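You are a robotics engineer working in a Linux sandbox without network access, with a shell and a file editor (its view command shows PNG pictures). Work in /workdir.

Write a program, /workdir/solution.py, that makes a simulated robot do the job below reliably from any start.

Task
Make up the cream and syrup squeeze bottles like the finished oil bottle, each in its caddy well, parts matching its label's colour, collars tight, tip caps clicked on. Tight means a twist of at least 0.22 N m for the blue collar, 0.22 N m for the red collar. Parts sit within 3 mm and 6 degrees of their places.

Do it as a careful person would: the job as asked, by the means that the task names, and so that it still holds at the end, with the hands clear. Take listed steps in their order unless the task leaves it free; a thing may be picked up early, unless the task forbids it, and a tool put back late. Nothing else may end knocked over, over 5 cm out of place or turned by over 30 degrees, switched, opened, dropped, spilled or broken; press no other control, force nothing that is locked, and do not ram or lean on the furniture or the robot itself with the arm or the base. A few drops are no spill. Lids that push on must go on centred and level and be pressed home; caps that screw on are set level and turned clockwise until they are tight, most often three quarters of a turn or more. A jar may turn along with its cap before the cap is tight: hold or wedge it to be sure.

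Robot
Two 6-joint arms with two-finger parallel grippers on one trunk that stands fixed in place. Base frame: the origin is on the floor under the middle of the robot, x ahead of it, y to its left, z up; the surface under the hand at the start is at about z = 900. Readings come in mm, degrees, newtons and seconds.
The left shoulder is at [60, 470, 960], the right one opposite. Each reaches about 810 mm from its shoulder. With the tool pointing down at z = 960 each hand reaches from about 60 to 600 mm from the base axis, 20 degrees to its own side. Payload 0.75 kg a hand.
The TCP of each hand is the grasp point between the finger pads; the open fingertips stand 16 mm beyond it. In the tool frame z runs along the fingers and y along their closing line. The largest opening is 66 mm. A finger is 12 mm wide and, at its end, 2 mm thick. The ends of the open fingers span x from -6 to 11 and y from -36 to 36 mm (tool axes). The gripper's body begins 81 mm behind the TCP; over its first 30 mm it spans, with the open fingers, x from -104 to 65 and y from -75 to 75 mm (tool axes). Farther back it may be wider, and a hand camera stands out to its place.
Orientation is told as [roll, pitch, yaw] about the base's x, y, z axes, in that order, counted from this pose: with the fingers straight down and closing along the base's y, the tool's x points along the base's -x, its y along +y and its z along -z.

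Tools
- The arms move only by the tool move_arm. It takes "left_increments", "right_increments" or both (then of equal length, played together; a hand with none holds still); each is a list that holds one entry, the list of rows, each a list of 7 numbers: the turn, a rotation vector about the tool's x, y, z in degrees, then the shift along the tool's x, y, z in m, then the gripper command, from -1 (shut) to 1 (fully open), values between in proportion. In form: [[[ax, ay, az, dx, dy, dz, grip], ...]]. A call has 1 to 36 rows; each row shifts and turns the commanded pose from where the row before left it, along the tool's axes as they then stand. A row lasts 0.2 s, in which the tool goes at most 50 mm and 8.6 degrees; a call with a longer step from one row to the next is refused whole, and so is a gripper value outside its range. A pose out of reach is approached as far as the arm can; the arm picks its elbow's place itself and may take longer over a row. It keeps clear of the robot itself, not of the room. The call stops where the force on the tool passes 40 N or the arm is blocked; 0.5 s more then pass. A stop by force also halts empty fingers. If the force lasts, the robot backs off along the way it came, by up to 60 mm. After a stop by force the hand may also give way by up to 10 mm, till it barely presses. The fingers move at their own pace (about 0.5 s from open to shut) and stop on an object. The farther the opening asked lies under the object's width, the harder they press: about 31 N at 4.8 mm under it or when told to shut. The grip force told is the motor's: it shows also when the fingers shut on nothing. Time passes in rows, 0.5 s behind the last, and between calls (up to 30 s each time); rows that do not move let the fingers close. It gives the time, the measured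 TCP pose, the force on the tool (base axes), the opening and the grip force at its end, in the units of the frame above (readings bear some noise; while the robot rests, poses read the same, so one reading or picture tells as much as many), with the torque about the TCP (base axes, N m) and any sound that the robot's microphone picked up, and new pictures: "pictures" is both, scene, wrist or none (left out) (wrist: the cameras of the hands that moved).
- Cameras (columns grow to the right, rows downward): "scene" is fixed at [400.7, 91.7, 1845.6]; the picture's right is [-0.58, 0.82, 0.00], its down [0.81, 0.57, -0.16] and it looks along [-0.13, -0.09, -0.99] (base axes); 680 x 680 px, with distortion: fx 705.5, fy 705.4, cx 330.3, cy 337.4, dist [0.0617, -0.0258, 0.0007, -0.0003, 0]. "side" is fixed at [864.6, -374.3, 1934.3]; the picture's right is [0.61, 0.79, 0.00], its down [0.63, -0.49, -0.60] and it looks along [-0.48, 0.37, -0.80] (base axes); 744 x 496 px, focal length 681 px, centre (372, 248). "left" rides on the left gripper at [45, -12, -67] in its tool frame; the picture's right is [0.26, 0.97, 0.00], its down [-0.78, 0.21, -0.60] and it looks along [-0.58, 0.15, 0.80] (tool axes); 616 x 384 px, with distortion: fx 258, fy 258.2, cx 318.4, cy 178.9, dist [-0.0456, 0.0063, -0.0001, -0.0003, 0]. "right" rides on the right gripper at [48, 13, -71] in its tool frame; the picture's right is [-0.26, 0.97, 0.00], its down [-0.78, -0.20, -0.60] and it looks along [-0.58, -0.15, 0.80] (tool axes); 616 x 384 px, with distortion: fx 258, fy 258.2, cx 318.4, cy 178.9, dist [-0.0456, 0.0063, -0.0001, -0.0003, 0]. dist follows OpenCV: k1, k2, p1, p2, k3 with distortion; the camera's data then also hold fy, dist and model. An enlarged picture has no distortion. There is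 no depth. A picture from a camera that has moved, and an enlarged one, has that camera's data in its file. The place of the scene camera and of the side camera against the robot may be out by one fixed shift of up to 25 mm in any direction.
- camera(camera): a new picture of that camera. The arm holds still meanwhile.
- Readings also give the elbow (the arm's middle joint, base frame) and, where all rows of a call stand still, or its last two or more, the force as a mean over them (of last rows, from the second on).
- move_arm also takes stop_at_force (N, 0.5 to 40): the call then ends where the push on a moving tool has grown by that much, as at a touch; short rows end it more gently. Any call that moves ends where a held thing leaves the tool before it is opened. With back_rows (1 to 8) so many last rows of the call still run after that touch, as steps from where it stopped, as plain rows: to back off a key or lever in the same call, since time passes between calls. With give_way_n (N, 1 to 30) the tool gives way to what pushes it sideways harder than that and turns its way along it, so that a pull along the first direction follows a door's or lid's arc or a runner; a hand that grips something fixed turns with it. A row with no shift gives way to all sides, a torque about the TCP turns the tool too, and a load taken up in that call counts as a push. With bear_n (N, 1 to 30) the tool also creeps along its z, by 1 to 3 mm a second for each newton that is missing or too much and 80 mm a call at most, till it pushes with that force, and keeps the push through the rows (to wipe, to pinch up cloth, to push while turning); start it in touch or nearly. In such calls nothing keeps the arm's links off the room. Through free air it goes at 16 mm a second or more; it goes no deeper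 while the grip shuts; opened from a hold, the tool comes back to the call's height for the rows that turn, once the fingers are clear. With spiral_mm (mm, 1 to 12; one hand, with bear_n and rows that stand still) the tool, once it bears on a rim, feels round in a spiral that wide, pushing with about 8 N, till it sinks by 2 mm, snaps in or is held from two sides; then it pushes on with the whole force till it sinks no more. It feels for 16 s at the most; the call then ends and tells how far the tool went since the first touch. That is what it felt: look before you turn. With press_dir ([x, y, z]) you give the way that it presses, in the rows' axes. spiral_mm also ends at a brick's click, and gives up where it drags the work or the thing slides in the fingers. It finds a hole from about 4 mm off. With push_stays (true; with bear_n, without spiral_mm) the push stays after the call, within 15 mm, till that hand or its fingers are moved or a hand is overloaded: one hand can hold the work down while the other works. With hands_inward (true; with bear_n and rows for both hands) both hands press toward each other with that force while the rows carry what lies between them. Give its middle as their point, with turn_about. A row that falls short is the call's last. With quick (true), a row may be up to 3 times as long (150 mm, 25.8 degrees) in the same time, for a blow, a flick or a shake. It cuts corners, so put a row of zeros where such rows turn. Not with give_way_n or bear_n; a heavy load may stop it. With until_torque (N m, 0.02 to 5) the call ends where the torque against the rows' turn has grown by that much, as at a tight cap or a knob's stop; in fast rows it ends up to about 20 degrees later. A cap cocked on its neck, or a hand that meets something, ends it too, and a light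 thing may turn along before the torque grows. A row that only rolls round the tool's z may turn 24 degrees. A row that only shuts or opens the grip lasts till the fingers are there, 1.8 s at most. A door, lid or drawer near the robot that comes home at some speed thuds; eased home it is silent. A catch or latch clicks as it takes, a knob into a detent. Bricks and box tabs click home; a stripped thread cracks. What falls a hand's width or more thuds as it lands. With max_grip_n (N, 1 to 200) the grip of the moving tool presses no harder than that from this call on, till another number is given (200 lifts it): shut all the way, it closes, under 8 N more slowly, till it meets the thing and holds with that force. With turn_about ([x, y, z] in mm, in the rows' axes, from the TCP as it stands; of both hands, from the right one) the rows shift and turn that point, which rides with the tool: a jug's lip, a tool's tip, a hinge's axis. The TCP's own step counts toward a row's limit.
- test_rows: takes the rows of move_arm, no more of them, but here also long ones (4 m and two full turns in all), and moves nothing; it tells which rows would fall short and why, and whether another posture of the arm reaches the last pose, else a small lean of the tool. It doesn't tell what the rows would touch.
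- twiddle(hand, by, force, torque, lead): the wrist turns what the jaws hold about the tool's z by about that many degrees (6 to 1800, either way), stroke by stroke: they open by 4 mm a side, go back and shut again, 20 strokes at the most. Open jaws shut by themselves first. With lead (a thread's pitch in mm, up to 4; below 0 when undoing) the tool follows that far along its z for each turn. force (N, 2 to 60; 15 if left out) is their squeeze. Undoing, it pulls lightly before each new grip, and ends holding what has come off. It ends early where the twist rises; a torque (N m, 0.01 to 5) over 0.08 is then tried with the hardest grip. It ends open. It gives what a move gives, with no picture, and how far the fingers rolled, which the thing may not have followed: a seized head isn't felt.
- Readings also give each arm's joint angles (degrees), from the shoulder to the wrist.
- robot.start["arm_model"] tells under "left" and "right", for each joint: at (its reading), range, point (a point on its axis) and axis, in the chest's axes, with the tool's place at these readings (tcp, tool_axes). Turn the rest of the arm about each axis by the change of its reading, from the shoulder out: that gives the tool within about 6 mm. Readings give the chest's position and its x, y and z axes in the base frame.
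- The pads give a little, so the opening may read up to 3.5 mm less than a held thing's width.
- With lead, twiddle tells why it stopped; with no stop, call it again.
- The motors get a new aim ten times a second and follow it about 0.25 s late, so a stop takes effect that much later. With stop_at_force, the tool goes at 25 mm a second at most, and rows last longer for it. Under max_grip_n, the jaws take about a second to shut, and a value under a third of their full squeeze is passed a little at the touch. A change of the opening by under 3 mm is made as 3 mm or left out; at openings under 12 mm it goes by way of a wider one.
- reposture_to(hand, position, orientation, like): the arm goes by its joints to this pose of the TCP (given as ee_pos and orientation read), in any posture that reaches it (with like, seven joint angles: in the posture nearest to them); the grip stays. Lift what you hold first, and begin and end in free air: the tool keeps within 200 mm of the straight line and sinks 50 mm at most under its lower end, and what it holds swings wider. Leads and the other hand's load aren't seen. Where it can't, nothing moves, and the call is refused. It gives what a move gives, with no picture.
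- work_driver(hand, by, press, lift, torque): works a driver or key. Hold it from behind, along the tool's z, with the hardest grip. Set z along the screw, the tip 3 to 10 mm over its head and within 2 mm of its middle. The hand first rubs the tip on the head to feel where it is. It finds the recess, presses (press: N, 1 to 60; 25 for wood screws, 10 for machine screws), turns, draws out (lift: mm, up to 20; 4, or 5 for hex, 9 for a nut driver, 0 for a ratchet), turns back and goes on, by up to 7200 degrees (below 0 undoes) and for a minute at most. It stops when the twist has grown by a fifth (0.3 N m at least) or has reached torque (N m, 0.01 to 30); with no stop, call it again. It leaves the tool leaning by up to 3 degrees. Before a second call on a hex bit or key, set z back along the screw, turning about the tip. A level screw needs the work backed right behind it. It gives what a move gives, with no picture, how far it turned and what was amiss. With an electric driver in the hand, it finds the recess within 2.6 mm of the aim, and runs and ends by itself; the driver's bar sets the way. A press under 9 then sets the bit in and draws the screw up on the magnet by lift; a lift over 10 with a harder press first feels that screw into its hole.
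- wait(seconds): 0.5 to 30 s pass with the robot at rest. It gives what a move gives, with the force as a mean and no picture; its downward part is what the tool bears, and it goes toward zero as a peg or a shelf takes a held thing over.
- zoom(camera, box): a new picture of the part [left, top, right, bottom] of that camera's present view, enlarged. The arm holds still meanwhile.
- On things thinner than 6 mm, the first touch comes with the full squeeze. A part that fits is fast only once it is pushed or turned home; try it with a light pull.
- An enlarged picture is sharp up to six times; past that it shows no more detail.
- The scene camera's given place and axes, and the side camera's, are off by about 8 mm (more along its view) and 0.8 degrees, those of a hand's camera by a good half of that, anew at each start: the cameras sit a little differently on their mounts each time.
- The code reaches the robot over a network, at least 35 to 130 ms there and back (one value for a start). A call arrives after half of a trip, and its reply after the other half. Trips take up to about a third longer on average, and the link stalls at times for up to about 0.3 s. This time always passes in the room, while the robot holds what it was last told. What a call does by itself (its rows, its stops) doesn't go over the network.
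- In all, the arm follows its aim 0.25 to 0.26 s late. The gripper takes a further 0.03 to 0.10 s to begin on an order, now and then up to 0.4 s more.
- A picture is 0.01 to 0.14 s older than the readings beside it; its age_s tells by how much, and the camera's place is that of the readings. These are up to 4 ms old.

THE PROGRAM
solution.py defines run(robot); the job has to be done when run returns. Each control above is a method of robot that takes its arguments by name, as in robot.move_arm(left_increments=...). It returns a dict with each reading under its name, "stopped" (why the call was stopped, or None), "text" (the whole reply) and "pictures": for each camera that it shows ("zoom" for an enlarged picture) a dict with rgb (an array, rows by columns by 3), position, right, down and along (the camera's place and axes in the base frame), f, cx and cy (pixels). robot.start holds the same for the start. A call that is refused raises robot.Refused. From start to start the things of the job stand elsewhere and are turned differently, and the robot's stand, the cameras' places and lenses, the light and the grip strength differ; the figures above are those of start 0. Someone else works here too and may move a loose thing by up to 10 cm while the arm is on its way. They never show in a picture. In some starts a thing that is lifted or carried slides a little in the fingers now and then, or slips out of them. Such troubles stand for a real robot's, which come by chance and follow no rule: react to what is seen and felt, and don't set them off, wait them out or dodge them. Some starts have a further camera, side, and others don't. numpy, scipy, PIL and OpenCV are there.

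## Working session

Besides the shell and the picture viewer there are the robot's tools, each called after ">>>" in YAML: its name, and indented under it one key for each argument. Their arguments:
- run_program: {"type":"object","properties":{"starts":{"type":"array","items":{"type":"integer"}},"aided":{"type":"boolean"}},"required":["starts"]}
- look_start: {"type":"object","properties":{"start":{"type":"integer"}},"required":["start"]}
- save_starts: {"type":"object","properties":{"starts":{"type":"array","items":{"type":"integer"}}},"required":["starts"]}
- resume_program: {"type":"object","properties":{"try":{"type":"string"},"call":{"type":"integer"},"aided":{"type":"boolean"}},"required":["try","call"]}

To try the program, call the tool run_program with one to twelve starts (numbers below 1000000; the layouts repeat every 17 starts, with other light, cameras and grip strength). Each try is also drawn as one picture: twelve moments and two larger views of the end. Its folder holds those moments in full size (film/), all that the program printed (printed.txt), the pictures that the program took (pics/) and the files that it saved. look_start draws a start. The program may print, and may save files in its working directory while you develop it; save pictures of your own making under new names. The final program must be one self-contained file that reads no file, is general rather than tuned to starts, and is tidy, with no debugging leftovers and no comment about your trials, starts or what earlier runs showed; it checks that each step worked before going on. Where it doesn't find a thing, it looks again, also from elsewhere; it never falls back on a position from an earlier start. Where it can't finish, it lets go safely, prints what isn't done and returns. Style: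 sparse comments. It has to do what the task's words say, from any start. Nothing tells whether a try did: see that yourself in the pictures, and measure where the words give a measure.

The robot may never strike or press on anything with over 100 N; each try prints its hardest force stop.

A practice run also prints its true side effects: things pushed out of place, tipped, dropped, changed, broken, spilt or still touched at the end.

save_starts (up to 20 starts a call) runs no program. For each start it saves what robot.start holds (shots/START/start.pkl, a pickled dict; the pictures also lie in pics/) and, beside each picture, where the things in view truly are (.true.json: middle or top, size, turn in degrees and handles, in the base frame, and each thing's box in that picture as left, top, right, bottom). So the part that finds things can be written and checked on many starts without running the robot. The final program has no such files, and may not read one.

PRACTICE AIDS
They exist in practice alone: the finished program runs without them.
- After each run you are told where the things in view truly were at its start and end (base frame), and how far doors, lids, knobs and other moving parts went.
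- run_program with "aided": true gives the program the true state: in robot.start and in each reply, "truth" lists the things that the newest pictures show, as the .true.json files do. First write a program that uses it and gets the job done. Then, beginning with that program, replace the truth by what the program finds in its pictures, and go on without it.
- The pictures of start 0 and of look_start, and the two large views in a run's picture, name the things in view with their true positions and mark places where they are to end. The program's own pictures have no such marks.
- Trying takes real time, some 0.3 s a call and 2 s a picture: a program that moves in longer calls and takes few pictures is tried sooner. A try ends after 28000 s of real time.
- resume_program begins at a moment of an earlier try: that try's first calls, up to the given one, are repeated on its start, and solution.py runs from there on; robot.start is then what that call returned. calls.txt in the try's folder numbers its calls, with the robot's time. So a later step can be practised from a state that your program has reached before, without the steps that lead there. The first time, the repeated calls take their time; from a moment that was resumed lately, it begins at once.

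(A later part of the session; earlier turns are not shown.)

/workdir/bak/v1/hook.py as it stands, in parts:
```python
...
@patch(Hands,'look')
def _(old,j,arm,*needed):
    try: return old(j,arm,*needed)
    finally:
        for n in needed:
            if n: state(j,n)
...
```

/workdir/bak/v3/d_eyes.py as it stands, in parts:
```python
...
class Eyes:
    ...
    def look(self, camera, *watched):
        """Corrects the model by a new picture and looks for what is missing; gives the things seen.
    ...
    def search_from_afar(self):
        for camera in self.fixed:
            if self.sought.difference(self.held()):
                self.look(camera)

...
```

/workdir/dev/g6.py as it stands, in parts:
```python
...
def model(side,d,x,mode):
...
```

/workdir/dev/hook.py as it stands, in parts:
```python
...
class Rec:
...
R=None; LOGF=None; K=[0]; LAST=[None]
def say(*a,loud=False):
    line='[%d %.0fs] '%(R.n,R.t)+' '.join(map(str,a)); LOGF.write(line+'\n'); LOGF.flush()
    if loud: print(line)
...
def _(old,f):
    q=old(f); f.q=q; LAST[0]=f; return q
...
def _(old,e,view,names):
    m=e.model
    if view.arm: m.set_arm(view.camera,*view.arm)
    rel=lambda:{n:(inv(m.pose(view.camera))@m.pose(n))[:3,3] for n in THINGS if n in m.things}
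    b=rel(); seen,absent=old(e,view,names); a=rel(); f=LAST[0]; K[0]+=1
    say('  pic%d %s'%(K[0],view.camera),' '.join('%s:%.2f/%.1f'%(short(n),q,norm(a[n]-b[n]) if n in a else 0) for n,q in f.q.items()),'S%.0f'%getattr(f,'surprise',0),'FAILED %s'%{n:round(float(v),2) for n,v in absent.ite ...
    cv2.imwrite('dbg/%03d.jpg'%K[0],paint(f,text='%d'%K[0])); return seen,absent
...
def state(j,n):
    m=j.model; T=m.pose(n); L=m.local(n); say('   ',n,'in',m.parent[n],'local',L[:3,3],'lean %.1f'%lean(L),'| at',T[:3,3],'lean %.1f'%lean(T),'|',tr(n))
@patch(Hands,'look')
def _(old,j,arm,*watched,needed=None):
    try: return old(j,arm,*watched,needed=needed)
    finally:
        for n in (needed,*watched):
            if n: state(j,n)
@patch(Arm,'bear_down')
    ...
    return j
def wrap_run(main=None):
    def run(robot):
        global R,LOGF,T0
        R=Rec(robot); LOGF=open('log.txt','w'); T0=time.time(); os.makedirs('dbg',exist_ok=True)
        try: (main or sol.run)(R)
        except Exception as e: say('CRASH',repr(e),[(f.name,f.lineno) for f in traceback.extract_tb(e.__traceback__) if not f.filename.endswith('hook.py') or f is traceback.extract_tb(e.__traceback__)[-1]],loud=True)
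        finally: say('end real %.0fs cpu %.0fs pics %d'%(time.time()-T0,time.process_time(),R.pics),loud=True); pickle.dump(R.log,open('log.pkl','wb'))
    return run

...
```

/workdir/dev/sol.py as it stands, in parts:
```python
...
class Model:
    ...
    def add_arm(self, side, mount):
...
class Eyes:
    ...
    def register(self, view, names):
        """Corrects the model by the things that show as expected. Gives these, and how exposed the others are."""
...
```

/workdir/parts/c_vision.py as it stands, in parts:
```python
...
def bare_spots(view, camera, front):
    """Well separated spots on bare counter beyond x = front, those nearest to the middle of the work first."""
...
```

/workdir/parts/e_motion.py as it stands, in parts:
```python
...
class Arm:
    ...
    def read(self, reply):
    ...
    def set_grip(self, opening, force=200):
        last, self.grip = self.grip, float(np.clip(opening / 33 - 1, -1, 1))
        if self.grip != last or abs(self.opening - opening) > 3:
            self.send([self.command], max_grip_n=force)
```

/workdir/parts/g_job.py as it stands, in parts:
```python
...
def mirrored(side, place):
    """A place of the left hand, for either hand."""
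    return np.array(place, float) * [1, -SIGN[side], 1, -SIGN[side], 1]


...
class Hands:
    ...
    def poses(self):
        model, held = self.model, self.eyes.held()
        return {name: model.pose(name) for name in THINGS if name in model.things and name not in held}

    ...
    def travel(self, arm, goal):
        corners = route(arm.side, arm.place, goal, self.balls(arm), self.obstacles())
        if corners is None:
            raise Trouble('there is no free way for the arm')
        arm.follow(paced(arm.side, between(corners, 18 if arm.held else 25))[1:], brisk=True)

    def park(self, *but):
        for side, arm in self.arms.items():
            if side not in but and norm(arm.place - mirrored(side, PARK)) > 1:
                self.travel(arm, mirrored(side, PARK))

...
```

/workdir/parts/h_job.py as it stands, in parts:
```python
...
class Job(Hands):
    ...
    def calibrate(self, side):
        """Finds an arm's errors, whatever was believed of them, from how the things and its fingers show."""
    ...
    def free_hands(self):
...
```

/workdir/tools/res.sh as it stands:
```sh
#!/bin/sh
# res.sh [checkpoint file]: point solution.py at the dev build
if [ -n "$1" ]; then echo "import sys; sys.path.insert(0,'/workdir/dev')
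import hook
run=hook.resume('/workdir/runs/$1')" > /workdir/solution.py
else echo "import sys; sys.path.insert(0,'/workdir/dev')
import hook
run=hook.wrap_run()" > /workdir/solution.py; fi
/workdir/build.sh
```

```bash
cd /workdir && cat parts/f_plan.py parts/g_job.py
```

```text
# ---------------------------------------------------------------- planning

PARTS = ('bottle', 'nozzle', 'collar', 'cap')
# The height of the seat in the part below and, over that, where the part is clear, enters its fit and may be let go.
FIT = {kind: SimpleNamespace(seat=seat, clear=clear, entry=entry, drop=drop) for kind, seat, clear, entry, drop in [
    ('bottle', 8.0, 28, 28, 7), ('nozzle', 115.2, 9, 9, 3.5), ('collar', 118.9, 46, 10, 3), ('cap', 36.6, 13, 13, 5)]}
COLLAR_TIGHT, PITCH = 112.9, 3.0
PAD = np.array([1.5, 0, 10.5])
TILTS = np.array([21, 28, 35, 42, 49, 56, 63.0])
NO_WAY = 1000.0


def make_grip(height, width, force=200, yaw=None, cost=0, gap=23, pad=PAD):
    """A way to hold a thing; yaw is the hand's heading against the sides of a square one."""
    return SimpleNamespace(height=height, width=width, opening=min(width + gap, 66), force=force, yaw=yaw, cost=cost,
                           pad=pad)


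GRIPS = {'nozzle': [make_grip(22, 15)], 'collar': [make_grip(11.5, 37.3)], 'cap': [make_grip(12.5, 13.8)],
         'bottle': [make_grip(78.5, 46.8, 18, 0)] + [make_grip(118, 27.6, 200, yaw, 30) for yaw in range(0, 90, 15)]}
STROKE = make_grip(11.5, 37.3, gap=15)
PRESS = make_grip(17.8, 0, gap=0, pad=np.array([7.5, 0, 16]))


def seat_of(name, blue_end):
    """The thing in which a part belongs, and its pose there."""
    colour, kind = name.split()
    if kind == 'bottle':
        return 'caddy', shift(WELL_X * (blue_end if colour == 'blue' else -blue_end), 0, FIT[kind].seat)
    return colour + (' nozzle' if kind == 'cap' else ' bottle'), shift(z=FIT[kind].seat)


def obstacles_of(poses, but=None):
    return [prism for name, pose in poses.items() if name != but for prism in prisms(kind_of(name), pose)]


def grip_places(grip, pose, headings, tilts):
    """Places at which the pads hold a standing thing, at the headings nearest to these that suit its sides."""
    if grip.yaw is not None:
        headings = headings + wrap(bearing(pose[:3, 0]) + grip.yaw - headings, 90)
    places = np.stack(np.broadcast_arrays(0.0, 0.0, 0.0, headings, tilts), -1)
    places[..., :3] = carry(pose, np.array([0, 0, grip.height])) - hand_pose(places)[..., :3, :3] @ grip.pad
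    return places


def strain(side, places, moves, opening, obstacles):
    """How awkward each place is, with its (up, back) displacements; NO_WAY where it can't be done."""
    stations = np.array([raised(places, *move).reshape(-1, 5) for move in moves])
    spare = ease(side, stations).min(0)
    room, balls = np.zeros(len(spare)), hand_balls(side, opening)
    near = [prism for prism in obstacles if norm(prism[:2] - stations[0, 0, :2]) < 330]
    if (spare > 0).any():
        room[spare > 0] = np.min([clearance(side, row[spare > 0], balls, near) for row in stations], 0)
    cost = np.maximum(16 - room, 0) ** 2 / 12 + np.maximum(14 - spare, 0) ** 2 / 30
    return np.where(room > 3, cost, NO_WAY).reshape(places.shape[:-1])


WAY_IN = [(0, 0), (0, 22), (0, 45)]


def best_headings(side, grip, pose, lift, obstacles):
    """For each tilt, the cost and heading of the best grip on a thing that is lifted from or lowered to pose."""
    radial = bearing(pose[:3, 3] - shoulder(side))
    turns = np.arange(-84, 85, 12.0) if grip.yaw is None else np.array([-90.0, 0, 90])
    places = grip_places(grip, pose, radial + turns, TILTS[:, None])
    cost = strain(side, places, WAY_IN + [(lift, 0)], grip.opening, obstacles) + ((places[..., 3] - radial) / 45) ** 2
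    return cost.min(1) + ((TILTS - 34) / 14) ** 2, places[0, cost.argmin(1), 3]


def plan_transfer(kind, source, target, obstacles, grips=None):
    """The arm, grip, tilt and headings with which a thing is best taken from source to target."""
    best = SimpleNamespace(cost=np.inf)
    for grip, side in itertools.product(grips or GRIPS[kind], SIGN):
        if grip.cost < best.cost:
            take, take_heading = best_headings(side, grip, source, 25, obstacles)
            put, put_heading = best_headings(side, grip, target, FIT[kind].clear + 14, obstacles)
            k = np.argmin(take + put)
            plan = SimpleNamespace(cost=take[k] + put[k] + grip.cost, side=side, grip=grip, tilt=TILTS[k],
                                   take=take_heading[k], put=put_heading[k], spot=None)
            best = min(best, plan, key=lambda plan: plan.cost)
    return best


def free_poses(spots, obstacles):
    """Poses at the spots that are still free, each squarely facing the nearer arm."""
    poses = [on_table(*spot, bearing(spot - shoulder('left' if spot[1] > 0 else 'right')[:2])) for spot in spots]
    return [pose for pose in poses if distances(pose[:3, 3], obstacles) > 42]


def plan_relay(kind, source, target, obstacles, later, spots):
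    """A transfer to the spot from which the target is best reached among the later obstacles."""
    best = SimpleNamespace(cost=NO_WAY)
    for pose in free_poses(spots, obstacles):
        if best.cost > 25:
            plan = plan_transfer(kind, source, pose, obstacles)
            if plan.cost + 15 < best.cost:
                plan.cost, plan.spot = plan.cost + 15 + plan_transfer(kind, pose, target, later).cost, pose
                best = min(best, plan, key=lambda plan: plan.cost)
    return best


def plan_move(kind, source, target, obstacles, spots):
    """A transfer to the target or, where two are easier than one, to a spot on the counter."""
    best = plan_transfer(kind, source, target, obstacles)
    if best.cost > 35:
        best = min(best, plan_relay(kind, source, target, obstacles, obstacles, spots), key=lambda plan: plan.cost)
    return best


def plan_strokes(pose, obstacles):
    """The arm, tilt and headings, from first to last, for the longest easy strokes on a collar."""
    best = SimpleNamespace(cost=NO_WAY)
    for side in SIGN:
        headings = bearing(pose[:3, 3] - shoulder(side)) + np.arange(90, -91, -10.0)
        places = grip_places(STROKE, pose, headings, TILTS[:, None])
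        cost = strain(side, places, [(0, 0), (COLLAR_TIGHT - FIT['collar'].seat, 0)], STROKE.opening, obstacles)
        way_in = strain(side, places, WAY_IN, STROKE.opening, obstacles)
        for k, (i, j) in itertools.product(range(len(TILTS)), itertools.combinations(range(len(headings)), 2)):
            total = (cost[k, i:j + 1].max() + way_in[k, i:j + 1].min() + 70 / (j - i) + ((TILTS[k] - 34) / 14) ** 2
                     + abs(i + j - 18) / 8)
            if 2 <= j - i <= 10 and total < best.cost:
                best = SimpleNamespace(cost=total, side=side, tilt=TILTS[k], first=headings[i], last=headings[j],
                                       entry=headings[i + way_in[k, i:j + 1].argmin()])
    return best


def plan_job(poses, blue_end, spots):
    """The easiest order of the parts, those that it would shut in, and the poses of all things at the end."""
    plans = []
    for first, second in (COLOURS, COLOURS[::-1]):
        for position in (4, 1):
            order = [f'{first} {kind}' for kind in PARTS] + [f'{second} {kind}' for kind in PARTS[1:]]
            order.insert(position, second + ' bottle')
            total, blocked, later = 0, [], dict(poses)
            for name in order:
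                parent, seat = seat_of(name, blue_end)
                kind, obstacles = kind_of(name), obstacles_of(later, name)
                later[name] = later[parent] @ seat
                cost = plan_move(kind, poses[name], later[name], obstacles, spots[:6]).cost
                if cost > 60 and kind != 'bottle':
                    blocked.append(name)
                    cost = 60
                total += cost + (plan_strokes(later[name], obstacles).cost if kind == 'collar' else 0)
            plans.append((total, order, blocked, later))
    return min(plans, key=lambda plan: plan[0])[1:]


# ---------------------------------------------------------------- hands

PARK = (230, 450, 1160, 0, 10)
STATIONS = [(210, 270, 1160, -20, 30), (260, 90, 1135, 5, 30), (420, 340, 1160, -80, 25)]


def mirrored(side, place):
    """A place of the left hand, for either hand."""
    return np.array(place, float) * [1, -SIGN[side], 1, -SIGN[side], 1]


def in_seat(offset, height, tilt):
    return norm(offset[:2, 3]) < 5 and offset[2, 3] < height and lean(offset) < tilt


class Hands:
    """Moves the arms, one at a time, among the things that the eyes keep track of."""

    def __init__(self, robot):
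        self.model = Model()
        self.arms = {side: Arm(robot, self.model, side) for side in SIGN}
        self.eyes = Eyes(robot, self.model, self.arms)

    def poses(self):
        model, held = self.model, self.eyes.held()
        return {name: model.pose(name) for name in THINGS if name in model.things and name not in held}

    def obstacles(self, but=None):
        return obstacles_of(self.poses(), but)

    def balls(self, arm):
        balls = hand_balls(arm.side, arm.opening)
        if arm.held:
            points = carry(self.model.local(arm.held), self.model.things[arm.held][0].rings[:, ::4].reshape(-1, 3))
            balls = np.r_[balls, np.pad(points, ((0, 0), (0, 1)))]
        return balls

    def roomy(self, arm, place, room=12):
        return ease(arm.side, place) > 2 and clearance(arm.side, place[None], self.balls(arm), self.obstacles()) > room

    def travel(self, arm, goal):
        corners = route(arm.side, arm.place, goal, self.balls(arm), self.obstacles())
        if corners is None:
            raise Trouble('there is no free way for the arm')
        arm.follow(paced(arm.side, between(corners, 18 if arm.held else 25))[1:], brisk=True)

    def park(self, *but):
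        for side, arm in self.arms.items():
            if side not in but and norm(arm.place - mirrored(side, PARK)) > 1:
                self.travel(arm, mirrored(side, PARK))

    def use(self, side):
        self.park(side)
        return self.arms[side]

    def look_from(self, side, place, *watched):
        self.travel(self.use(side), place)
        return self.eyes.look(side, *watched)

    def look_at(self, point, facing, *watched):
        """Looks at a surface with whichever hand's camera can show it best; gives the things seen."""
        merit, place, side = max(((*vantage(side, arm.mount, point, facing, self.obstacles()), side)
                                  for side, arm in self.arms.items()), key=lambda choice: choice[0])
        return self.look_from(side, place, *watched) if merit else set()

    def look(self, arm, *needed):
        """Looks with the arm's camera and makes sure that nothing is missing and that the needed things show."""
        unseen = set(needed) - self.eyes.look(arm.side, *needed)
        self.eyes.search_from_afar()
        for name in unseen | self.eyes.sought:
            raise Trouble(f'the {name} does not show where it should')

    def reach(self, arm, name, grip, place):
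        """Brings the fingers to a thing, looking on the way; place() tells where they belong."""
        planned, arm.pivot = place(), grip.pad

        def check():
            if (norm(place() - planned) > 12
                    or strain(arm.side, place(), WAY_IN, grip.opening, self.obstacles(name)) >= NO_WAY):
                raise Trouble(f'the way to the {name} has changed')

        if clearance(arm.side, arm.place[None], hand_balls(arm.side, grip.opening), self.obstacles()) > 8:
            arm.set_grip(grip.opening)
        for back in (120, 85):
            if self.roomy(arm, raised(place(), back=back)) and norm(place() - arm.place) > 60:
                self.travel(arm, raised(place(), back=back))
                self.look(arm)
                break
        for _ in range(3):
            check()
            self.travel(arm, raised(place(), back=45))
            arm.set_grip(grip.opening)
            self.model.loosen(name, (0, 0, 0, 0.5, 0.5, 0))
            self.look(arm, name)
            if norm(raised(place(), back=45) - arm.place) < 8:
                break
        check()
        for back in (20, 8):
            arm.move(raised(place(), back=back))
        arm.settle(place())

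    def take(self, arm, name, plan):
        model, grip = self.model, plan.grip
        self.reach(arm, name, grip, lambda: grip_places(grip, model.pose(name), plan.take, plan.tilt))
        arm.set_grip(0, grip.force)
        if abs(arm.opening - grip.width) > 2.5:
            self.eyes.sought.add(name)
            raise Trouble(f'the fingers did not close on the {name}')
        local = inv(arm.pose()) @ model.pose(name)
        local[1, 3] -= carry(local, np.array([0, 0, grip.height]))[1]
        model.add_thing(name, arm.side + ' tool', local, (2, 2, 2 * (grip.yaw is not None), 1.5, 1.5, 1.5))
        arm.held, arm.hold = name, grip
        arm.move(raised(arm.place, 25), 6)
        self.look(arm, name)

    def aim(self, arm, pose, heading):
        """The place near this heading at which the held thing stands upright at pose."""
        local = self.model.local(arm.held)
        place = np.array([0, 0, 0, heading, np.degrees(np.arctan2(-local[0, 2], -local[2, 2]))])
        if kind_of(arm.held) == 'bottle':
            place[3] += wrap(bearing(pose[:3, 0]) - bearing((hand_pose(place) @ local)[:3, 0]), 90)
        place[:3] = pose[:3, 3] - (hand_pose(place) @ local)[:3, 3]
        return place

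    def allow_slide(self, arm, slide):
        """The held thing may have slid by about so many mm or degrees."""
        self.model.loosen(arm.held, slide * np.array([1, 1, kind_of(arm.held) == 'bottle', 0.7, 0.7, 0.7]))
        arm.pivot = self.model.local(arm.held)[:3, 3]

    def jostle(self, name):
        """Work on a part may have rocked its bottle in the well, or nudged the caddy."""
        self.model.loosen('caddy', (0, 0, 0.3, 0.3, 0.3, 0))
        if kind_of(name) != 'bottle':
            self.model.loosen(name.split()[0] + ' bottle', (0.7, 0.7, 0.7, 0.3, 0.3, 0))

    def watch_held(self, arm, slide, *needed):
        self.allow_slide(arm, slide)
        self.look(arm, arm.held, *needed)

    def lower(self, arm, heading, parent, seat):
        """Carries the held part to its seat and lowers it in."""
        model, name = self.model, arm.held
        fit = FIT[kind_of(name)]

        def over(height):
            return self.aim(arm, model.pose(parent) @ seat @ shift(z=height), heading)

        def offset():
            return inv(model.pose(parent) @ seat) @ model.pose(name)

        for back in (110, 80, 50):
            place = raised(over(fit.clear + 20), back=back)
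            place[2] = over(fit.clear + 20)[2]
            if self.roomy(arm, place, 10):
                self.travel(arm, place)
                self.watch_held(arm, 2)
                break
        for _ in range(3):
            places = np.array([over(0), over(fit.clear + 15)])
            room = clearance(arm.side, places, hand_balls(arm.side, arm.hold.opening), self.obstacles())
            if ease(arm.side, places).min() < -2 or room.min() < -2:
                break
            self.travel(arm, places[1])
            self.watch_held(arm, 1, 'caddy')
            for height in sorted({fit.clear + 9, fit.entry + 9}, reverse=True):
                arm.move(over(height), 6)
            self.watch_held(arm, 0.3)
            for height in (5, 2, -6):
                arm.move(over(fit.entry + height), 4, touching=height < 0)
            if offset()[2, 3] < fit.entry - 1.5:
                for height in np.linspace(fit.entry - 6, -2, 2 + fit.entry // 12)[1:]:
                    arm.move(over(height), 4, touching=True)
            self.jostle(name)
            self.watch_held(arm, 1.5)
            self.jostle(name)
            if in_seat(offset(), fit.drop, 10):
                return
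            arm.move(raised(arm.place, over(fit.clear + 15)[2] - arm.place[2]), 6)
        raise Trouble(f'the {name} does not go into its seat')

    def release(self, arm, grip):
        arm.set_grip(grip.opening)
        arm.held, arm.pivot = None, PAD
        arm.move(raised(arm.place, 2, 10))
        arm.move(raised(arm.place, 3, 35))

    def insert(self, arm, heading, parent, seat):
        name = arm.held
        self.lower(arm, heading, parent, seat)
        self.model.add_thing(name, parent, seat, (1.5, 1.5, 1.5 * (kind_of(name) == 'bottle'), 0.8, 0.8, 1.5))
        self.release(arm, arm.hold)
        self.look(arm, name)

    def set_down(self, arm, heading, spot):
        """Stands the held thing on the counter."""
        model, name = self.model, arm.held
        self.travel(arm, self.aim(arm, spot @ shift(z=30), heading))
        self.allow_slide(arm, 2)
        self.eyes.look(arm.side, name)
        if distances(spot[:3, 3], self.obstacles()) < 30:
            raise Trouble(f'the spot for the {name} is no longer free')
        for height in (14, 6, -3):
            arm.move(self.aim(arm, spot @ shift(z=height), heading), 4, touching=height < 0)
        pose = model.pose(name)
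        model.add_thing(name, None, on_table(*pose[:2, 3], bearing(pose[:3, 0])),
                        (0, 0, 3 * (kind_of(name) == 'bottle'), 2, 2, 0))
        self.release(arm, arm.hold)
        self.look(arm, name)

    def tighten(self, name):
        """Screws a collar down in strokes until the twist, over that of an empty stroke, has risen well."""
        model, plan = self.model, plan_strokes(self.model.pose(name), self.obstacles(name))
        if plan.cost >= NO_WAY:
            raise Trouble(f'there is no room to turn the {name}')
        arm = self.use(plan.side)

        def place(heading):
            return grip_places(STROKE, model.pose(name), heading, plan.tilt)

        def swing(heading, sink=0.0, learn=False):
            angles = np.linspace(arm.place[3], heading, int(abs(heading - arm.place[3]) / 7.5) + 2)[1:]
            arm.follow([raised(place(angle), -sink) for angle in angles], learn=learn)
            return arm.torque[2]

        def wind(heading):
            swing(heading, learn=True)
            self.jostle(name)
            model.loosen(name, (0.5, 0.5, 0, 0.2, 0.2, 0.3))
            self.look(arm, name)
            arm.settle(place(heading))

        def stroke():
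            arm.set_grip(0)
            twists, tight = [0], False
            while arm.place[3] > plan.last + 1 and not tight:
                near = model.local(name)[2, 3] < COLLAR_TIGHT + 0.6 or twists[-1] > 0.15
                step = min(5 if near else 25, arm.place[3] - plan.last)
                model.nominal[name] = model.nominal[name] @ shift(z=-PITCH * step / 360)
                twists.append(swing(arm.place[3] - step, 1) - np.interp(-arm.place[3], -marks, idle))
                tight = twists[-1] > 0.4 or min(twists[-5:]) > 0.17
            if tight:
                swing(arm.place[3] + 5)
                model.loosen('caddy', (0, 0, 1, 0.7, 0.7, 0))
            arm.set_grip(STROKE.opening)
            return tight

        self.reach(arm, name, STROKE, lambda: place(plan.entry))
        wind(plan.first)
        marks = np.linspace(plan.first - 8, plan.last, 7)
        idle = [swing(heading) for heading in marks]
        for _ in range(int(1500 / (plan.first - plan.last))):
            wind(plan.first)
            tight = stroke()
            if tight:
                break
        wind(plan.entry)
        self.release(arm, STROKE)
        if not tight or model.local(name)[2, 3] > COLLAR_TIGHT + 1.5:
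            raise Trouble(f'the {name} does not screw down')

    def click(self, name):
        """Presses a seated cap with the shut fingertips until it snaps on."""
        model, above = self.model, self.model.pose(name) @ shift(z=9)
        plan = plan_transfer('cap', above, above, self.obstacles(name), [PRESS])
        if plan.cost >= NO_WAY:
            raise Trouble(f'there is no room to press the {name}')
        arm = self.use(plan.side)

        def place(height):
            return raised(grip_places(PRESS, model.pose(name), plan.take, plan.tilt), height)

        self.reach(arm, name, PRESS, lambda: place(9))
        for height in (5, 2, -1):
            arm.move(place(height), touching=height < 0)
        for angle in np.arange(1, 7.1, 0.6):
            arm.bear_down(angle)
            if arm.snapped or arm.force[2] > 30 or norm(arm.miss()) > 4.5:
                break
        firm = norm(arm.miss()) <= 4.5
        arm.move(place(10), 5)
        self.release(arm, PRESS)
        self.jostle(name)
        model.loosen(name, (1, 1, 0, 0.3, 0.3, 1))
        self.look(arm, name)
        if not (arm.snapped or firm and model.local(name)[2, 3] < FIT['cap'].seat + 1.1):
            raise Trouble(f'the {name} did not click')
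```

```bash
cd /workdir && cat parts/h_job.py; cat dev/dbg.py
```

```text
# ---------------------------------------------------------------- the job

class Job(Hands):
    def __init__(self, robot):
        super().__init__(robot)
        self.robot, self.spots, self.order, self.done, self.lost = robot, [], [], set(), set()

    def calibrate(self, side):
        """Finds an arm's errors, whatever was believed of them, from how the things and its fingers show."""
        self.model.doubt(side)
        self.travel(self.use(side), mirrored(side, STATIONS[0]))
        self.arms[side].set_grip(66)
        pictures = []
        for station in STATIONS:
            self.look_from(side, mirrored(side, station))
            pictures.append(self.eyes.view.picture)
        if not self.eyes.find_fingers(side, pictures):
            raise Trouble(f'the {side} fingers do not show where they should')

    def survey(self):
        """Finds the things, calibrates the arms on them and reads which well is whose."""
        eyes, model = self.eyes, self.model
        self.park()
        eyes.look('scene')
        overhead = eyes.view
        for camera in eyes.fixed:
            eyes.look(camera)
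        for side in SIGN:
            self.calibrate(side)
        self.find('caddy')
        eyes.register(overhead, self.poses())
        front = min(pose[0, 3] for pose in self.poses().values()) + 10
        self.spots = bare_spots(overhead, model.pose('scene'), front)
        for k, end in enumerate((-1, 1) * 4):
            if abs(eyes.vote()) < (0.8 if k < 2 else 0.3):
                face = min((-1, 1), key=lambda face: eyes.labels.get((face, end), (RANDOM.uniform(0, 0.05),))[0])
                caddy = model.pose('caddy')
                self.look_at(carry(caddy, label_points(face, end).mean(0)), face * caddy[:3, 1])
        if abs(eyes.vote()) < 0.3:
            raise Trouble('the labels of the wells are not to be seen')
        eyes.blue_end = int(np.sign(eyes.vote()))

    def find(self, *needed):
        """Looks for the missing things from afar, at their last places and all over the counter."""
        eyes, model = self.eyes, self.model
        eyes.sought |= self.lost.intersection(needed)
        self.lost -= eyes.sought
        if eyes.sought:
            self.park()
            eyes.search_from_afar()
        for k in range(12):
            if eyes.sought:
                name = RANDOM.choice(sorted(eyes.sought))
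                point = RANDOM.uniform((280, -380, TABLE), (560, 380, TABLE))
                if name in model.things and k % 3 < 2:
                    point = carry(model.pose(name), model.things[name][0].middle) + RANDOM.normal(0, 5 * k, 3)
                self.look_at(point, np.r_[RANDOM.normal(0, 0.6, 2), 1])
        self.lost, eyes.sought = self.lost | eyes.sought, set()
        for name in self.lost.intersection(needed):
            raise Trouble(f'the {name} is not to be seen')

    def seat(self, name):
        return seat_of(name, self.eyes.blue_end)

    def seated(self, name):
        parent, seat = self.seat(name)
        return self.model.parent[name] == parent and in_seat(inv(seat) @ self.model.local(name), 3, 6)

    def note_drop(self, arm):
        """Expects a thing that has left the fingers in its seat, if it was over that, or else on the counter."""
        model, name, arm.held = self.model, arm.held, None
        (parent, seat), pose = self.seat(name), model.pose(name)
        if norm((model.pose(parent) @ seat - pose)[:2, 3]) > 8:
            parent, seat = None, on_table(*pose[:2, 3], bearing(pose[:3, 0]))
        model.add_thing(name, parent, seat, (0, 0, 0, 1, 1, 0))
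        self.eyes.sought.add(name)

    def put_away(self, arm):
        """Draws the held thing clear and stands it on a free spot of the counter."""
        for _ in range(4):
            if not self.roomy(arm, arm.place, 8) and ease(arm.side, raised(arm.place, 15)) > 0:
                arm.move(raised(arm.place, 15), 5)
        self.eyes.search_from_afar()
        k, choices = np.argmin(abs(TILTS - arm.place[4])), []
        for pose in free_poses(self.spots, self.obstacles()):
            costs, headings = best_headings(arm.side, arm.hold, pose, 30, self.obstacles())
            detour = norm(pose[:3, 3] - arm.place[:3]) / 30 + RANDOM.uniform(0, 4)
            choices.append((costs[k] + detour, headings[k], pose))
        if not choices or min(choices)[0] >= NO_WAY:
            raise Trouble(f'there is no spot for the {arm.held}')
        self.set_down(arm, *min(choices)[1:])

    def free_hands(self):
        for arm in self.arms.values():
            if arm.held:
                arm.set_grip(0, arm.hold.force)
                if arm.opening < 4:
                    self.note_drop(arm)
                else:
                    self.put_away(arm)
            if arm.grip == -1:
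                arm.set_grip(arm.opening + 16)

    def attempt(self, step, *arguments, tries=5):
        """Does a step, and anew after each trouble once the hands are free; tells whether it was done."""
        for _ in range(tries):
            try:
                self.free_hands()
                step(*arguments)
                return True
            except (Trouble, self.robot.Refused) as trouble:
                print(f'Trouble: {trouble}.')
        return False

    def transfer(self, name, plan):
        """Takes a part to its seat or to the plan's spot."""
        if plan.cost >= NO_WAY:
            raise Trouble(f'no hand can move the {name}')
        arm = self.use(plan.side)
        self.take(arm, name, plan)
        if plan.spot is None:
            self.insert(arm, plan.put, *self.seat(name))
        else:
            self.set_down(arm, plan.put, plan.spot)

    def move_aside(self, name, later):
        """Moves a part to where it can be reached once the things stand as in later."""
        self.find(name)
        self.transfer(name, plan_relay(kind_of(name), self.model.pose(name), later[name], self.obstacles(name),
                                       obstacles_of(later, name), self.spots))

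    def fit(self, name):
        model, kind, (parent, seat) = self.model, kind_of(name), self.seat(name)
        self.find(name, parent)
        for arm in self.arms.values():
            arm.snapped = False
        for _ in range(3):
            if not self.seated(name):
                self.transfer(name, plan_move(kind, model.pose(name), model.pose(parent) @ seat, self.obstacles(name),
                                              self.spots))
        if not self.seated(name):
            raise Trouble(f'the {name} does not sit right')
        if kind == 'collar':
            self.tighten(name)
        elif kind == 'cap' and not any(arm.snapped for arm in self.arms.values()):
            self.click(name)
        self.done.add(name)

    def prepare(self):
        self.order = [f'{colour} {kind}' for colour in COLOURS for kind in PARTS]
        if self.lost.isdisjoint(self.order):
            self.order, blocked, later = plan_job(self.poses(), self.eyes.blue_end, self.spots)
            for name in blocked:
                self.attempt(self.move_aside, name, later, tries=3)

    def assemble(self):
        for name in self.order * 2:
            colour, kind = name.split()
            if name not in self.done and all(f'{colour} {below}' in self.done for below in PARTS[:PARTS.index(kind)]):
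                self.attempt(self.fit, name)

    def inspect(self):
        """Looks once more at the bottles and strikes off the parts that are not in their places."""
        self.look_at(self.model.pose('caddy')[:3, 3] + [0, 0, 110], np.array([-1.0, 0, 0.5]),
                     *self.done.intersection(colour + ' cap' for colour in COLOURS))
        self.done = {name for name in self.done - self.eyes.sought if self.seated(name)}

    def work(self):
        if self.attempt(self.survey, tries=2):
            self.prepare()
            self.assemble()
            self.attempt(self.inspect, tries=2)
        self.attempt(self.park)
        undone = [name for name in THINGS if kind_of(name) in PARTS and name not in self.done]
        print('Not done: ' + ', '.join(undone) + '.' if undone else 'Both bottles are made up.')


def run(robot):
    Job(robot).work()
import os
os.environ.setdefault('OMP_NUM_THREADS','1'); os.environ.setdefault('OPENBLAS_NUM_THREADS','1')
import sys,pickle,time,json
sys.path[:0]=['/workdir/dev','/workdir/tools']
import sol
from sol import *
from mont import mont
np.set_printoptions(precision=2,suppress=True,linewidth=170)
NAMES={'stone caddy':'caddy','cream squeeze bottle':'blue bottle','syrup squeeze bottle':'red bottle','finished oil bottle':'green oil'}
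for c in('red','blue'): NAMES.update({c+' nozzle':c+' nozzle',c+' collar':c+' collar',c+' tip cap':c+' cap'})
def truths(tr):
    if isinstance(tr,dict): tr=tr.values()
    return {NAMES[t['name']]:t for t in tr if t['name'] in NAMES}
def paint(fit,scale=1,flip=None,text=''):
    v=fit.view; im=cv2.resize(np.clip(v.image,0,255).astype(np.uint8)[...,::-1].copy(),None,fx=scale,fy=scale,interpolation=cv2.INTER_CUBIC)
    for n,l in fit.lines.items():
        for u,ch in zip(l.pixels,l.channel): cv2.circle(im,tuple(np.round(((u+.5)*scale-.5)*16).astype(int)),14,(0,255,0) if ch else (255,0,255),-1,cv2.LINE_AA,4)
    flip=v.camera in SIGN if flip is None else flip
    if flip: im=im[::-1,::-1].copy()
    for n,l in fit.lines.items():
        u=l.pixels.mean(0); u=(v.size-u if flip else u)*scale
        if hasattr(l,'quality'): cv2.putText(im,'%.2f'%l.quality,tuple(u.astype(int)),0,0.45,(0,255,255),1,cv2.LINE_AA)
    cv2.putText(im,text,(4,14),0,0.5,(255,255,255),1,cv2.LINE_AA)
    return im
def reading(r,side):
    T=shift(*r[side+'_ee_pos']); T[:3,:3]=Rotation.from_euler('xyz',r[side+'_orientation'],degrees=True).as_matrix()@np.diag([-1.,1,-1]); return T
```

```bash
cd /workdir && python - <<'E'
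import re
p='parts/h_job.py'; s=open(p).read()
s=s.replace('''        self.model.doubt(side)
        self.travel(self.use(side), mirrored(side, STATIONS[0]))
        self.arms[side].set_grip(66)
        pictures = []
''','''        arm, pictures = self.use(side), []
        self.travel(arm, mirrored(side, STATIONS[0]))
        arm.set_grip(66)
        self.model.add_arm(side, arm.mount)
''')
s=s.replace('''        eyes, model = self.eyes, self.model
        self.park()
        eyes.look('scene')
        overhead = eyes.view
        for camera in eyes.fixed:
            eyes.look(camera)
''','''        eyes, model = self.eyes, self.model
        self.park()
        eyes.look('scene')
        overhead = eyes.view
        eyes.search_from_afar()
''')
s=s.replace('''        for _ in range(tries):
            try:
                self.free_hands()
                step(*arguments)
''','''        for failures in range(tries):
            try:
                self.free_hands()
                if failures == 3:
                    for side in SIGN:
                        self.calibrate(side)
                step(*arguments)
''')
open(p,'w').write(s)
p='dev/hook.py'; s=open(p).read()
s=s.replace('''def _(old,j,arm,*watched,needed=None):
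    try: return old(j,arm,*watched,needed=needed)
    finally:
        for n in (needed,*watched):
            if n: state(j,n)''','''def _(old,j,arm,*needed):
    try: return old(j,arm,*needed)
    finally:
        for n in needed: state(j,n)''')
open(p,'w').write(s)
E
grep -n "search_from_afar" -A4 parts/d_eyes.py | head -20; cat dev/t15.py; cat dev/looks.py dev/replay.py | head -80
```

```text
81:    def search_from_afar(self):
82-        for camera in self.fixed:
83-            if self.sought.difference(self.held()):
84-                self.look(camera)
85-
from fake import *
from lay import layout
ims=[]
for k in map(int,sys.argv[1:]) if sys.argv[1:] else range(17):
    TR=truths(layout(k)); t0=time.time(); D=load(k); p=D['stations'][0]['picture']; v=View('scene',p); spots=bare_spots(v,picture_pose(p),min(t["centre"][0] for t in TR.values())+10)
    im=v.image.astype(np.uint8)[...,::-1].copy()
    for i,s in enumerate(spots): cv2.putText(im,str(i),tuple(v.project(carry(inv(picture_pose(p)),np.r_[s,900])).astype(int)+[-8,6]),0,.6,(255,0,255),2)
    ims.append(im)
    P={n:on_table(*t['centre'][:2],t['yaw']) for n,t in TR.items()}
    order,blocked,later=plan_job(P,-1,spots); o='%.0fs '%(time.time()-t0)
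    for n in blocked:
        p=plan_relay(kind_of(n),P[n],later[n],obstacles_of(P,n),obstacles_of(later,n),spots); o+=' aside %s %.0f'%(n,p.cost)
        if p.cost<NO_WAY: P[n]=p.spot
    for n in order:
        ob=obstacles_of(P,n); p=plan_move(kind_of(n),P[n],later[n],ob,spots); P[n]=later[n]
        o+=' %s%s/%s%d:%.0f%s'%(n[0],n.split()[1][:2],p.side[0],p.tilt,p.cost,('*' if p.spot is not None else '')+('N' if p.grip.cost else ''))
        if 'collar' in n: p=plan_strokes(P[n],ob); o+=' [%s%d %d:%.0f]'%(p.side[0],p.tilt,p.first-p.last,p.cost) if p.cost<NO_WAY else ' [none]'
    print(k,len(spots),o,flush=True)
cv2.imwrite('/workdir/view/a.png',mont(ims[:12],4,.55))
from replay import *
def looks(pat='017*'):
    return [l for f in sorted(glob.glob('/workdir/runs/%s/looks.pkl'%pat)) for l in pickle.load(open(f,'rb'))]
M0=Model()
for s in SIGN: M0.add_arm(s,np.eye(4))
def setup(l):
    m=Model(); m.restore(l['snap'])
    m.things={k:(M0.things[k] if k in M0.things else (SHAPES[kind_of(k)],colour_of(k))) for k in m.things}
    return m,View(l['cam'],pic(l['fn']),l['arm'])
def crop(fit,name,text='',size=300,fingers=True):
    v=fit.view; l=fit.lines[name]; lo,hi=l.pixels.min(0),l.pixels.max(0); c=(lo+hi)/2; r=max(hi-lo)/2*1.35+12; k=size/2/r
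    im=cv2.warpAffine(np.clip(255*(v.image/255).clip(0)**.7,0,255).astype(np.uint8)[...,::-1],np.c_[k*np.eye(2),size/2-k*c],(size,size),flags=cv2.INTER_CUBIC)
    off,found=find_edges(v,l,2); close=found&(abs(off)<max(.9,.35*l.scale)); tint=v.contrast(v.maps,l.pixels,np.clip(l.scale,1.5,4)*l.normals,l.channel)
    for u,ch,cl,t in zip(l.pixels,l.channel,close,tint):
        cv2.circle(im,tuple(np.rint(((u-c)*k+size/2)*16).astype(int)),30,((0,255,0) if t>.3 else (0,255,255)) if cl and ch else (255,255,0) if cl else (255,0,255),-1,cv2.LINE_AA,4)
    if fingers:
        for n,b in visible_bodies(fit.model,v).items():
            if b[1]==DARK:
                a,e=(carry(inv(b[2]),p) for p in b[0].edges(b[2][:3,3]))
                for p,q in zip(a,e):
                    if min(p[2],q[2])>5: cv2.line(im,*[tuple(np.rint((v.project(x)-c)*k+size/2).astype(int).clip(-9999,9999).tolist()) for x in(p,q)],(255,255,255),1,cv2.LINE_AA)
    im=im[::-1,::-1].copy(); cv2.putText(im,text,(3,12),0,.42,(0,0,0),3,cv2.LINE_AA); cv2.putText(im,text,(3,12),0,.42,(255,255,255),1,cv2.LINE_AA); return im
"""replays recorded tries on the same code and saves the model before each wide look"""
from dbg import *
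import glob
from PIL import Image
def pic(fn):
    p=json.load(open(fn[:-4]+'.json')); p['rgb']=np.array(Image.open(fn).convert('RGB')); return p
class Play:
    class Refused(Exception): pass
    def __init__(s,d):
        s.d=d; s.L=pickle.load(open(d+'/log.pkl','rb')); s.n=0; s.truth={}; s.files=iter(sorted((f for f in glob.glob(d+'/pics/*.png') if '/000_' not in f),key=lambda f:int(f.split('/')[-1].split('_')[0])))
        s.start=pickle.load(open(d+'/start.pkl','rb')) if os.path.exists(d+'/start.pkl') else None
    def __getattr__(s,k):
        if k.startswith('__'): raise AttributeError(k)
        def g(**kw):
            k0,kw0,r=s.L[s.n]; s.n+=1; assert k==k0,(s.n,k,k0); r=dict(r)
            if k=='zoom': assert np.abs(np.array(kw['box'])-kw0['box']).max()<3,(s.n,kw,kw0)
            if k!='move_arm': c='zoom' if k=='zoom' else kw['camera']; s.fn=next(s.files); assert s.fn.endswith(c+'.png'),s.fn; r['pictures']={c:pic(s.fn)}
            if r.get('truth'): s.truth.update(truths(r['truth']))
            return r
        return g
if __name__=='__main__':
  for d in sys.argv[1:]:
    P=Play(d); out=[]
    j,n,tr,_=pickle.load(open(d+'/ck_0.pkl','rb'))
    for h in(j,j.eyes,*j.arms.values()): h.robot=P
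    reg=Eyes.register
    def reg2(e,view,names):
        n=P.n; snap=e.model.snapshot(); r=reg(e,view,names)
        if P.L[n-1][0]=='camera' and view.arm and 'finger' not in list(names)[0]:
            snap['P']=snap['P'].astype(np.float64); snap['things']={k:None for k in snap['things']}
            out.append(dict(d=d,n=n,fn=P.fn,cam=view.camera,arm=view.arm,names=list(names),snap=snap,held=[h for h in e.held() if h],truth=dict(P.truth),seen=r[0],failed=r[1]))
        return r
    Eyes.register=reg2
    try: j.work()
    except Exception as e: print('diverged',repr(e))
    Eyes.register=reg
    print(d,P.n,len(P.L),len(out)); pickle.dump(out,open(d+'/looks.pkl','wb'))
```

```bash
cd /workdir && python - <<'E'
p='parts/h_job.py'; s=open(p).read()
s=s.replace('''        eyes, model = self.eyes, self.model
        self.park()
        eyes.look('scene')
        overhead = eyes.view
        eyes.search_from_afar()
''','''        eyes, model, views = self.eyes, self.model, {}
        self.park()
        for camera in eyes.fixed:
            eyes.look(camera)
            views[camera] = eyes.view
''')
s=s.replace("eyes.register(overhead, self.poses())","eyes.register(views['scene'], self.poses())").replace("bare_spots(overhead,","bare_spots(views['scene'],")
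open(p,'w').write(s)
p='dev/hook.py'; s=open(p).read()
s=s.replace('''        R=Rec(robot); LOGF''','''        R=Rec(robot)
        if NOSIDE(robot): R.start=dict(robot.start,pictures={k:v for k,v in robot.start['pictures'].items() if k!='side'})
        LOGF''').replace("def wrap_run(main=None):","NOSIDE=lambda r:'left' in r.start['pictures'] and int(r.start['left_ee_pos'][0]*10)%2==0\ndef wrap_run(main=None):")
s=s.replace("        try: (main or sol.run)(R)","        say('cameras',list(R.start['pictures']))\n        try: (main or sol.run)(R)")
open(p,'w').write(s)
E
tools/res.sh; cd dev && timeout 550 python t15.py
```

```text
0 19 9s  rbo/l28:2 bbo/l28:2 rno/l28:8 rco/l35:0 [l35 100:12] rca/l35:1 bno/l28:8 bco/l35:0 [l28 100:12] bca/l42:4
1 20 7s  rbo/r56:7 rno/r42:10 rco/l42:1 [l49 80:16] rca/r49:4 bbo/l35:1 bno/l28:8 bco/l35:0 [l28 100:12] bca/l35:1
2 20 11s  rbo/l49:8 rno/r28:23* rco/l35:0 [l28 100:12] rca/l42:4 bbo/l42:2 bno/l28:8 bco/l28:0 [l21 80:15] bca/l35:1
3 20 7s  rbo/r35:0 rno/r35:8 rco/r42:1 [r49 100:14] rca/r42:2 bbo/l42:2 bno/l42:10 bco/l42:2 [l49 80:16] bca/l42:2
4 20 11s  bbo/l35:1 bno/l35:8 bco/l42:1 [l49 100:14] bca/l42:2 rbo/l49:4 rno/r56:19 rco/r35:15* [l28 100:12] rca/l42:3
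5 20 9s  bbo/l35:2 bno/l35:9 bco/l42:1 [l42 80:15] bca/l42:2 rbo/l56:5 rno/l28:8 rco/l49:4 [l28 100:12] rca/l28:1
6 20 10s  bbo/l35:0 bno/l35:9 bco/l42:1 [l49 100:14] bca/l42:2 rbo/r49:5 rno/l49:12 rco/r35:15* [l28 100:12] rca/l28:1
7 20 8s  rbo/r42:2 rno/r35:9 rco/r42:3 [r49 100:14] rca/r42:2 bbo/l35:2 bno/r28:8 bco/l35:1 [r28 100:12] bca/l35:1
8 20 8s  rbo/r35:1 rno/l42:10 rco/r35:0 [r42 100:13] rca/r35:1 bbo/l35:1 bno/l21:11 bco/l35:0 [l28 100:12] bca/l28:1
9 20 7s  bbo/l35:1 rbo/r42:1 bno/l28:8 bco/l35:1 [l35 100:12] bca/l35:1 rno/l42:10 rco/r42:1 [r49 100:14] rca/r42:2
10 20 12s  aside blue collar 20 bbo/r56:7 bno/r49:12 bco/l35:0 [l28 100:12] bca/l35:1 rbo/r35:1 rno/r35:8 rco/r35:0 [r42 100:13] rca/r35:1
11 20 12s  rbo/r49:3 rno/r42:11 rco/r49:3 [r56 80:18] rca/r49:6 bbo/l35:46*N bno/r28:8 bco/r42:1 [r35 100:12] bca/r35:1
12 20 8s  bbo/l49:4 rbo/r35:1 bno/l42:10 bco/l42:2 [r42 80:15] bca/l42:2 rno/r28:8 rco/r35:0 [l28 100:12] rca/r35:1
13 20 9s  rbo/l49:5 rno/l49:11 rco/l28:5 [l28 100:12] rca/l35:1 bbo/l35:3 bno/l28:8 bco/l35:0 [l28 100:12] bca/l35:1
14 20 9s  rbo/r35:0 bbo/r35:2 rno/r28:8 rco/r35:0 [r28 100:12] rca/r28:1 bno/r28:8 bco/r35:0 [r21 100:12] bca/r35:1
15 20 15s  rbo/r35:2 rno/r28:8 rco/r35:0 [r28 100:12] rca/l21:25* bbo/l35:1 bno/l28:10 bco/l35:0 [l35 100:12] bca/l35:1
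16 20 8s  rbo/r42:2 bbo/l35:0 rno/l35:9 rco/l42:1 [l42 80:15] rca/r42:2 bno/l28:8 bco/l35:0 [l28 100:12] bca/l28:1
```

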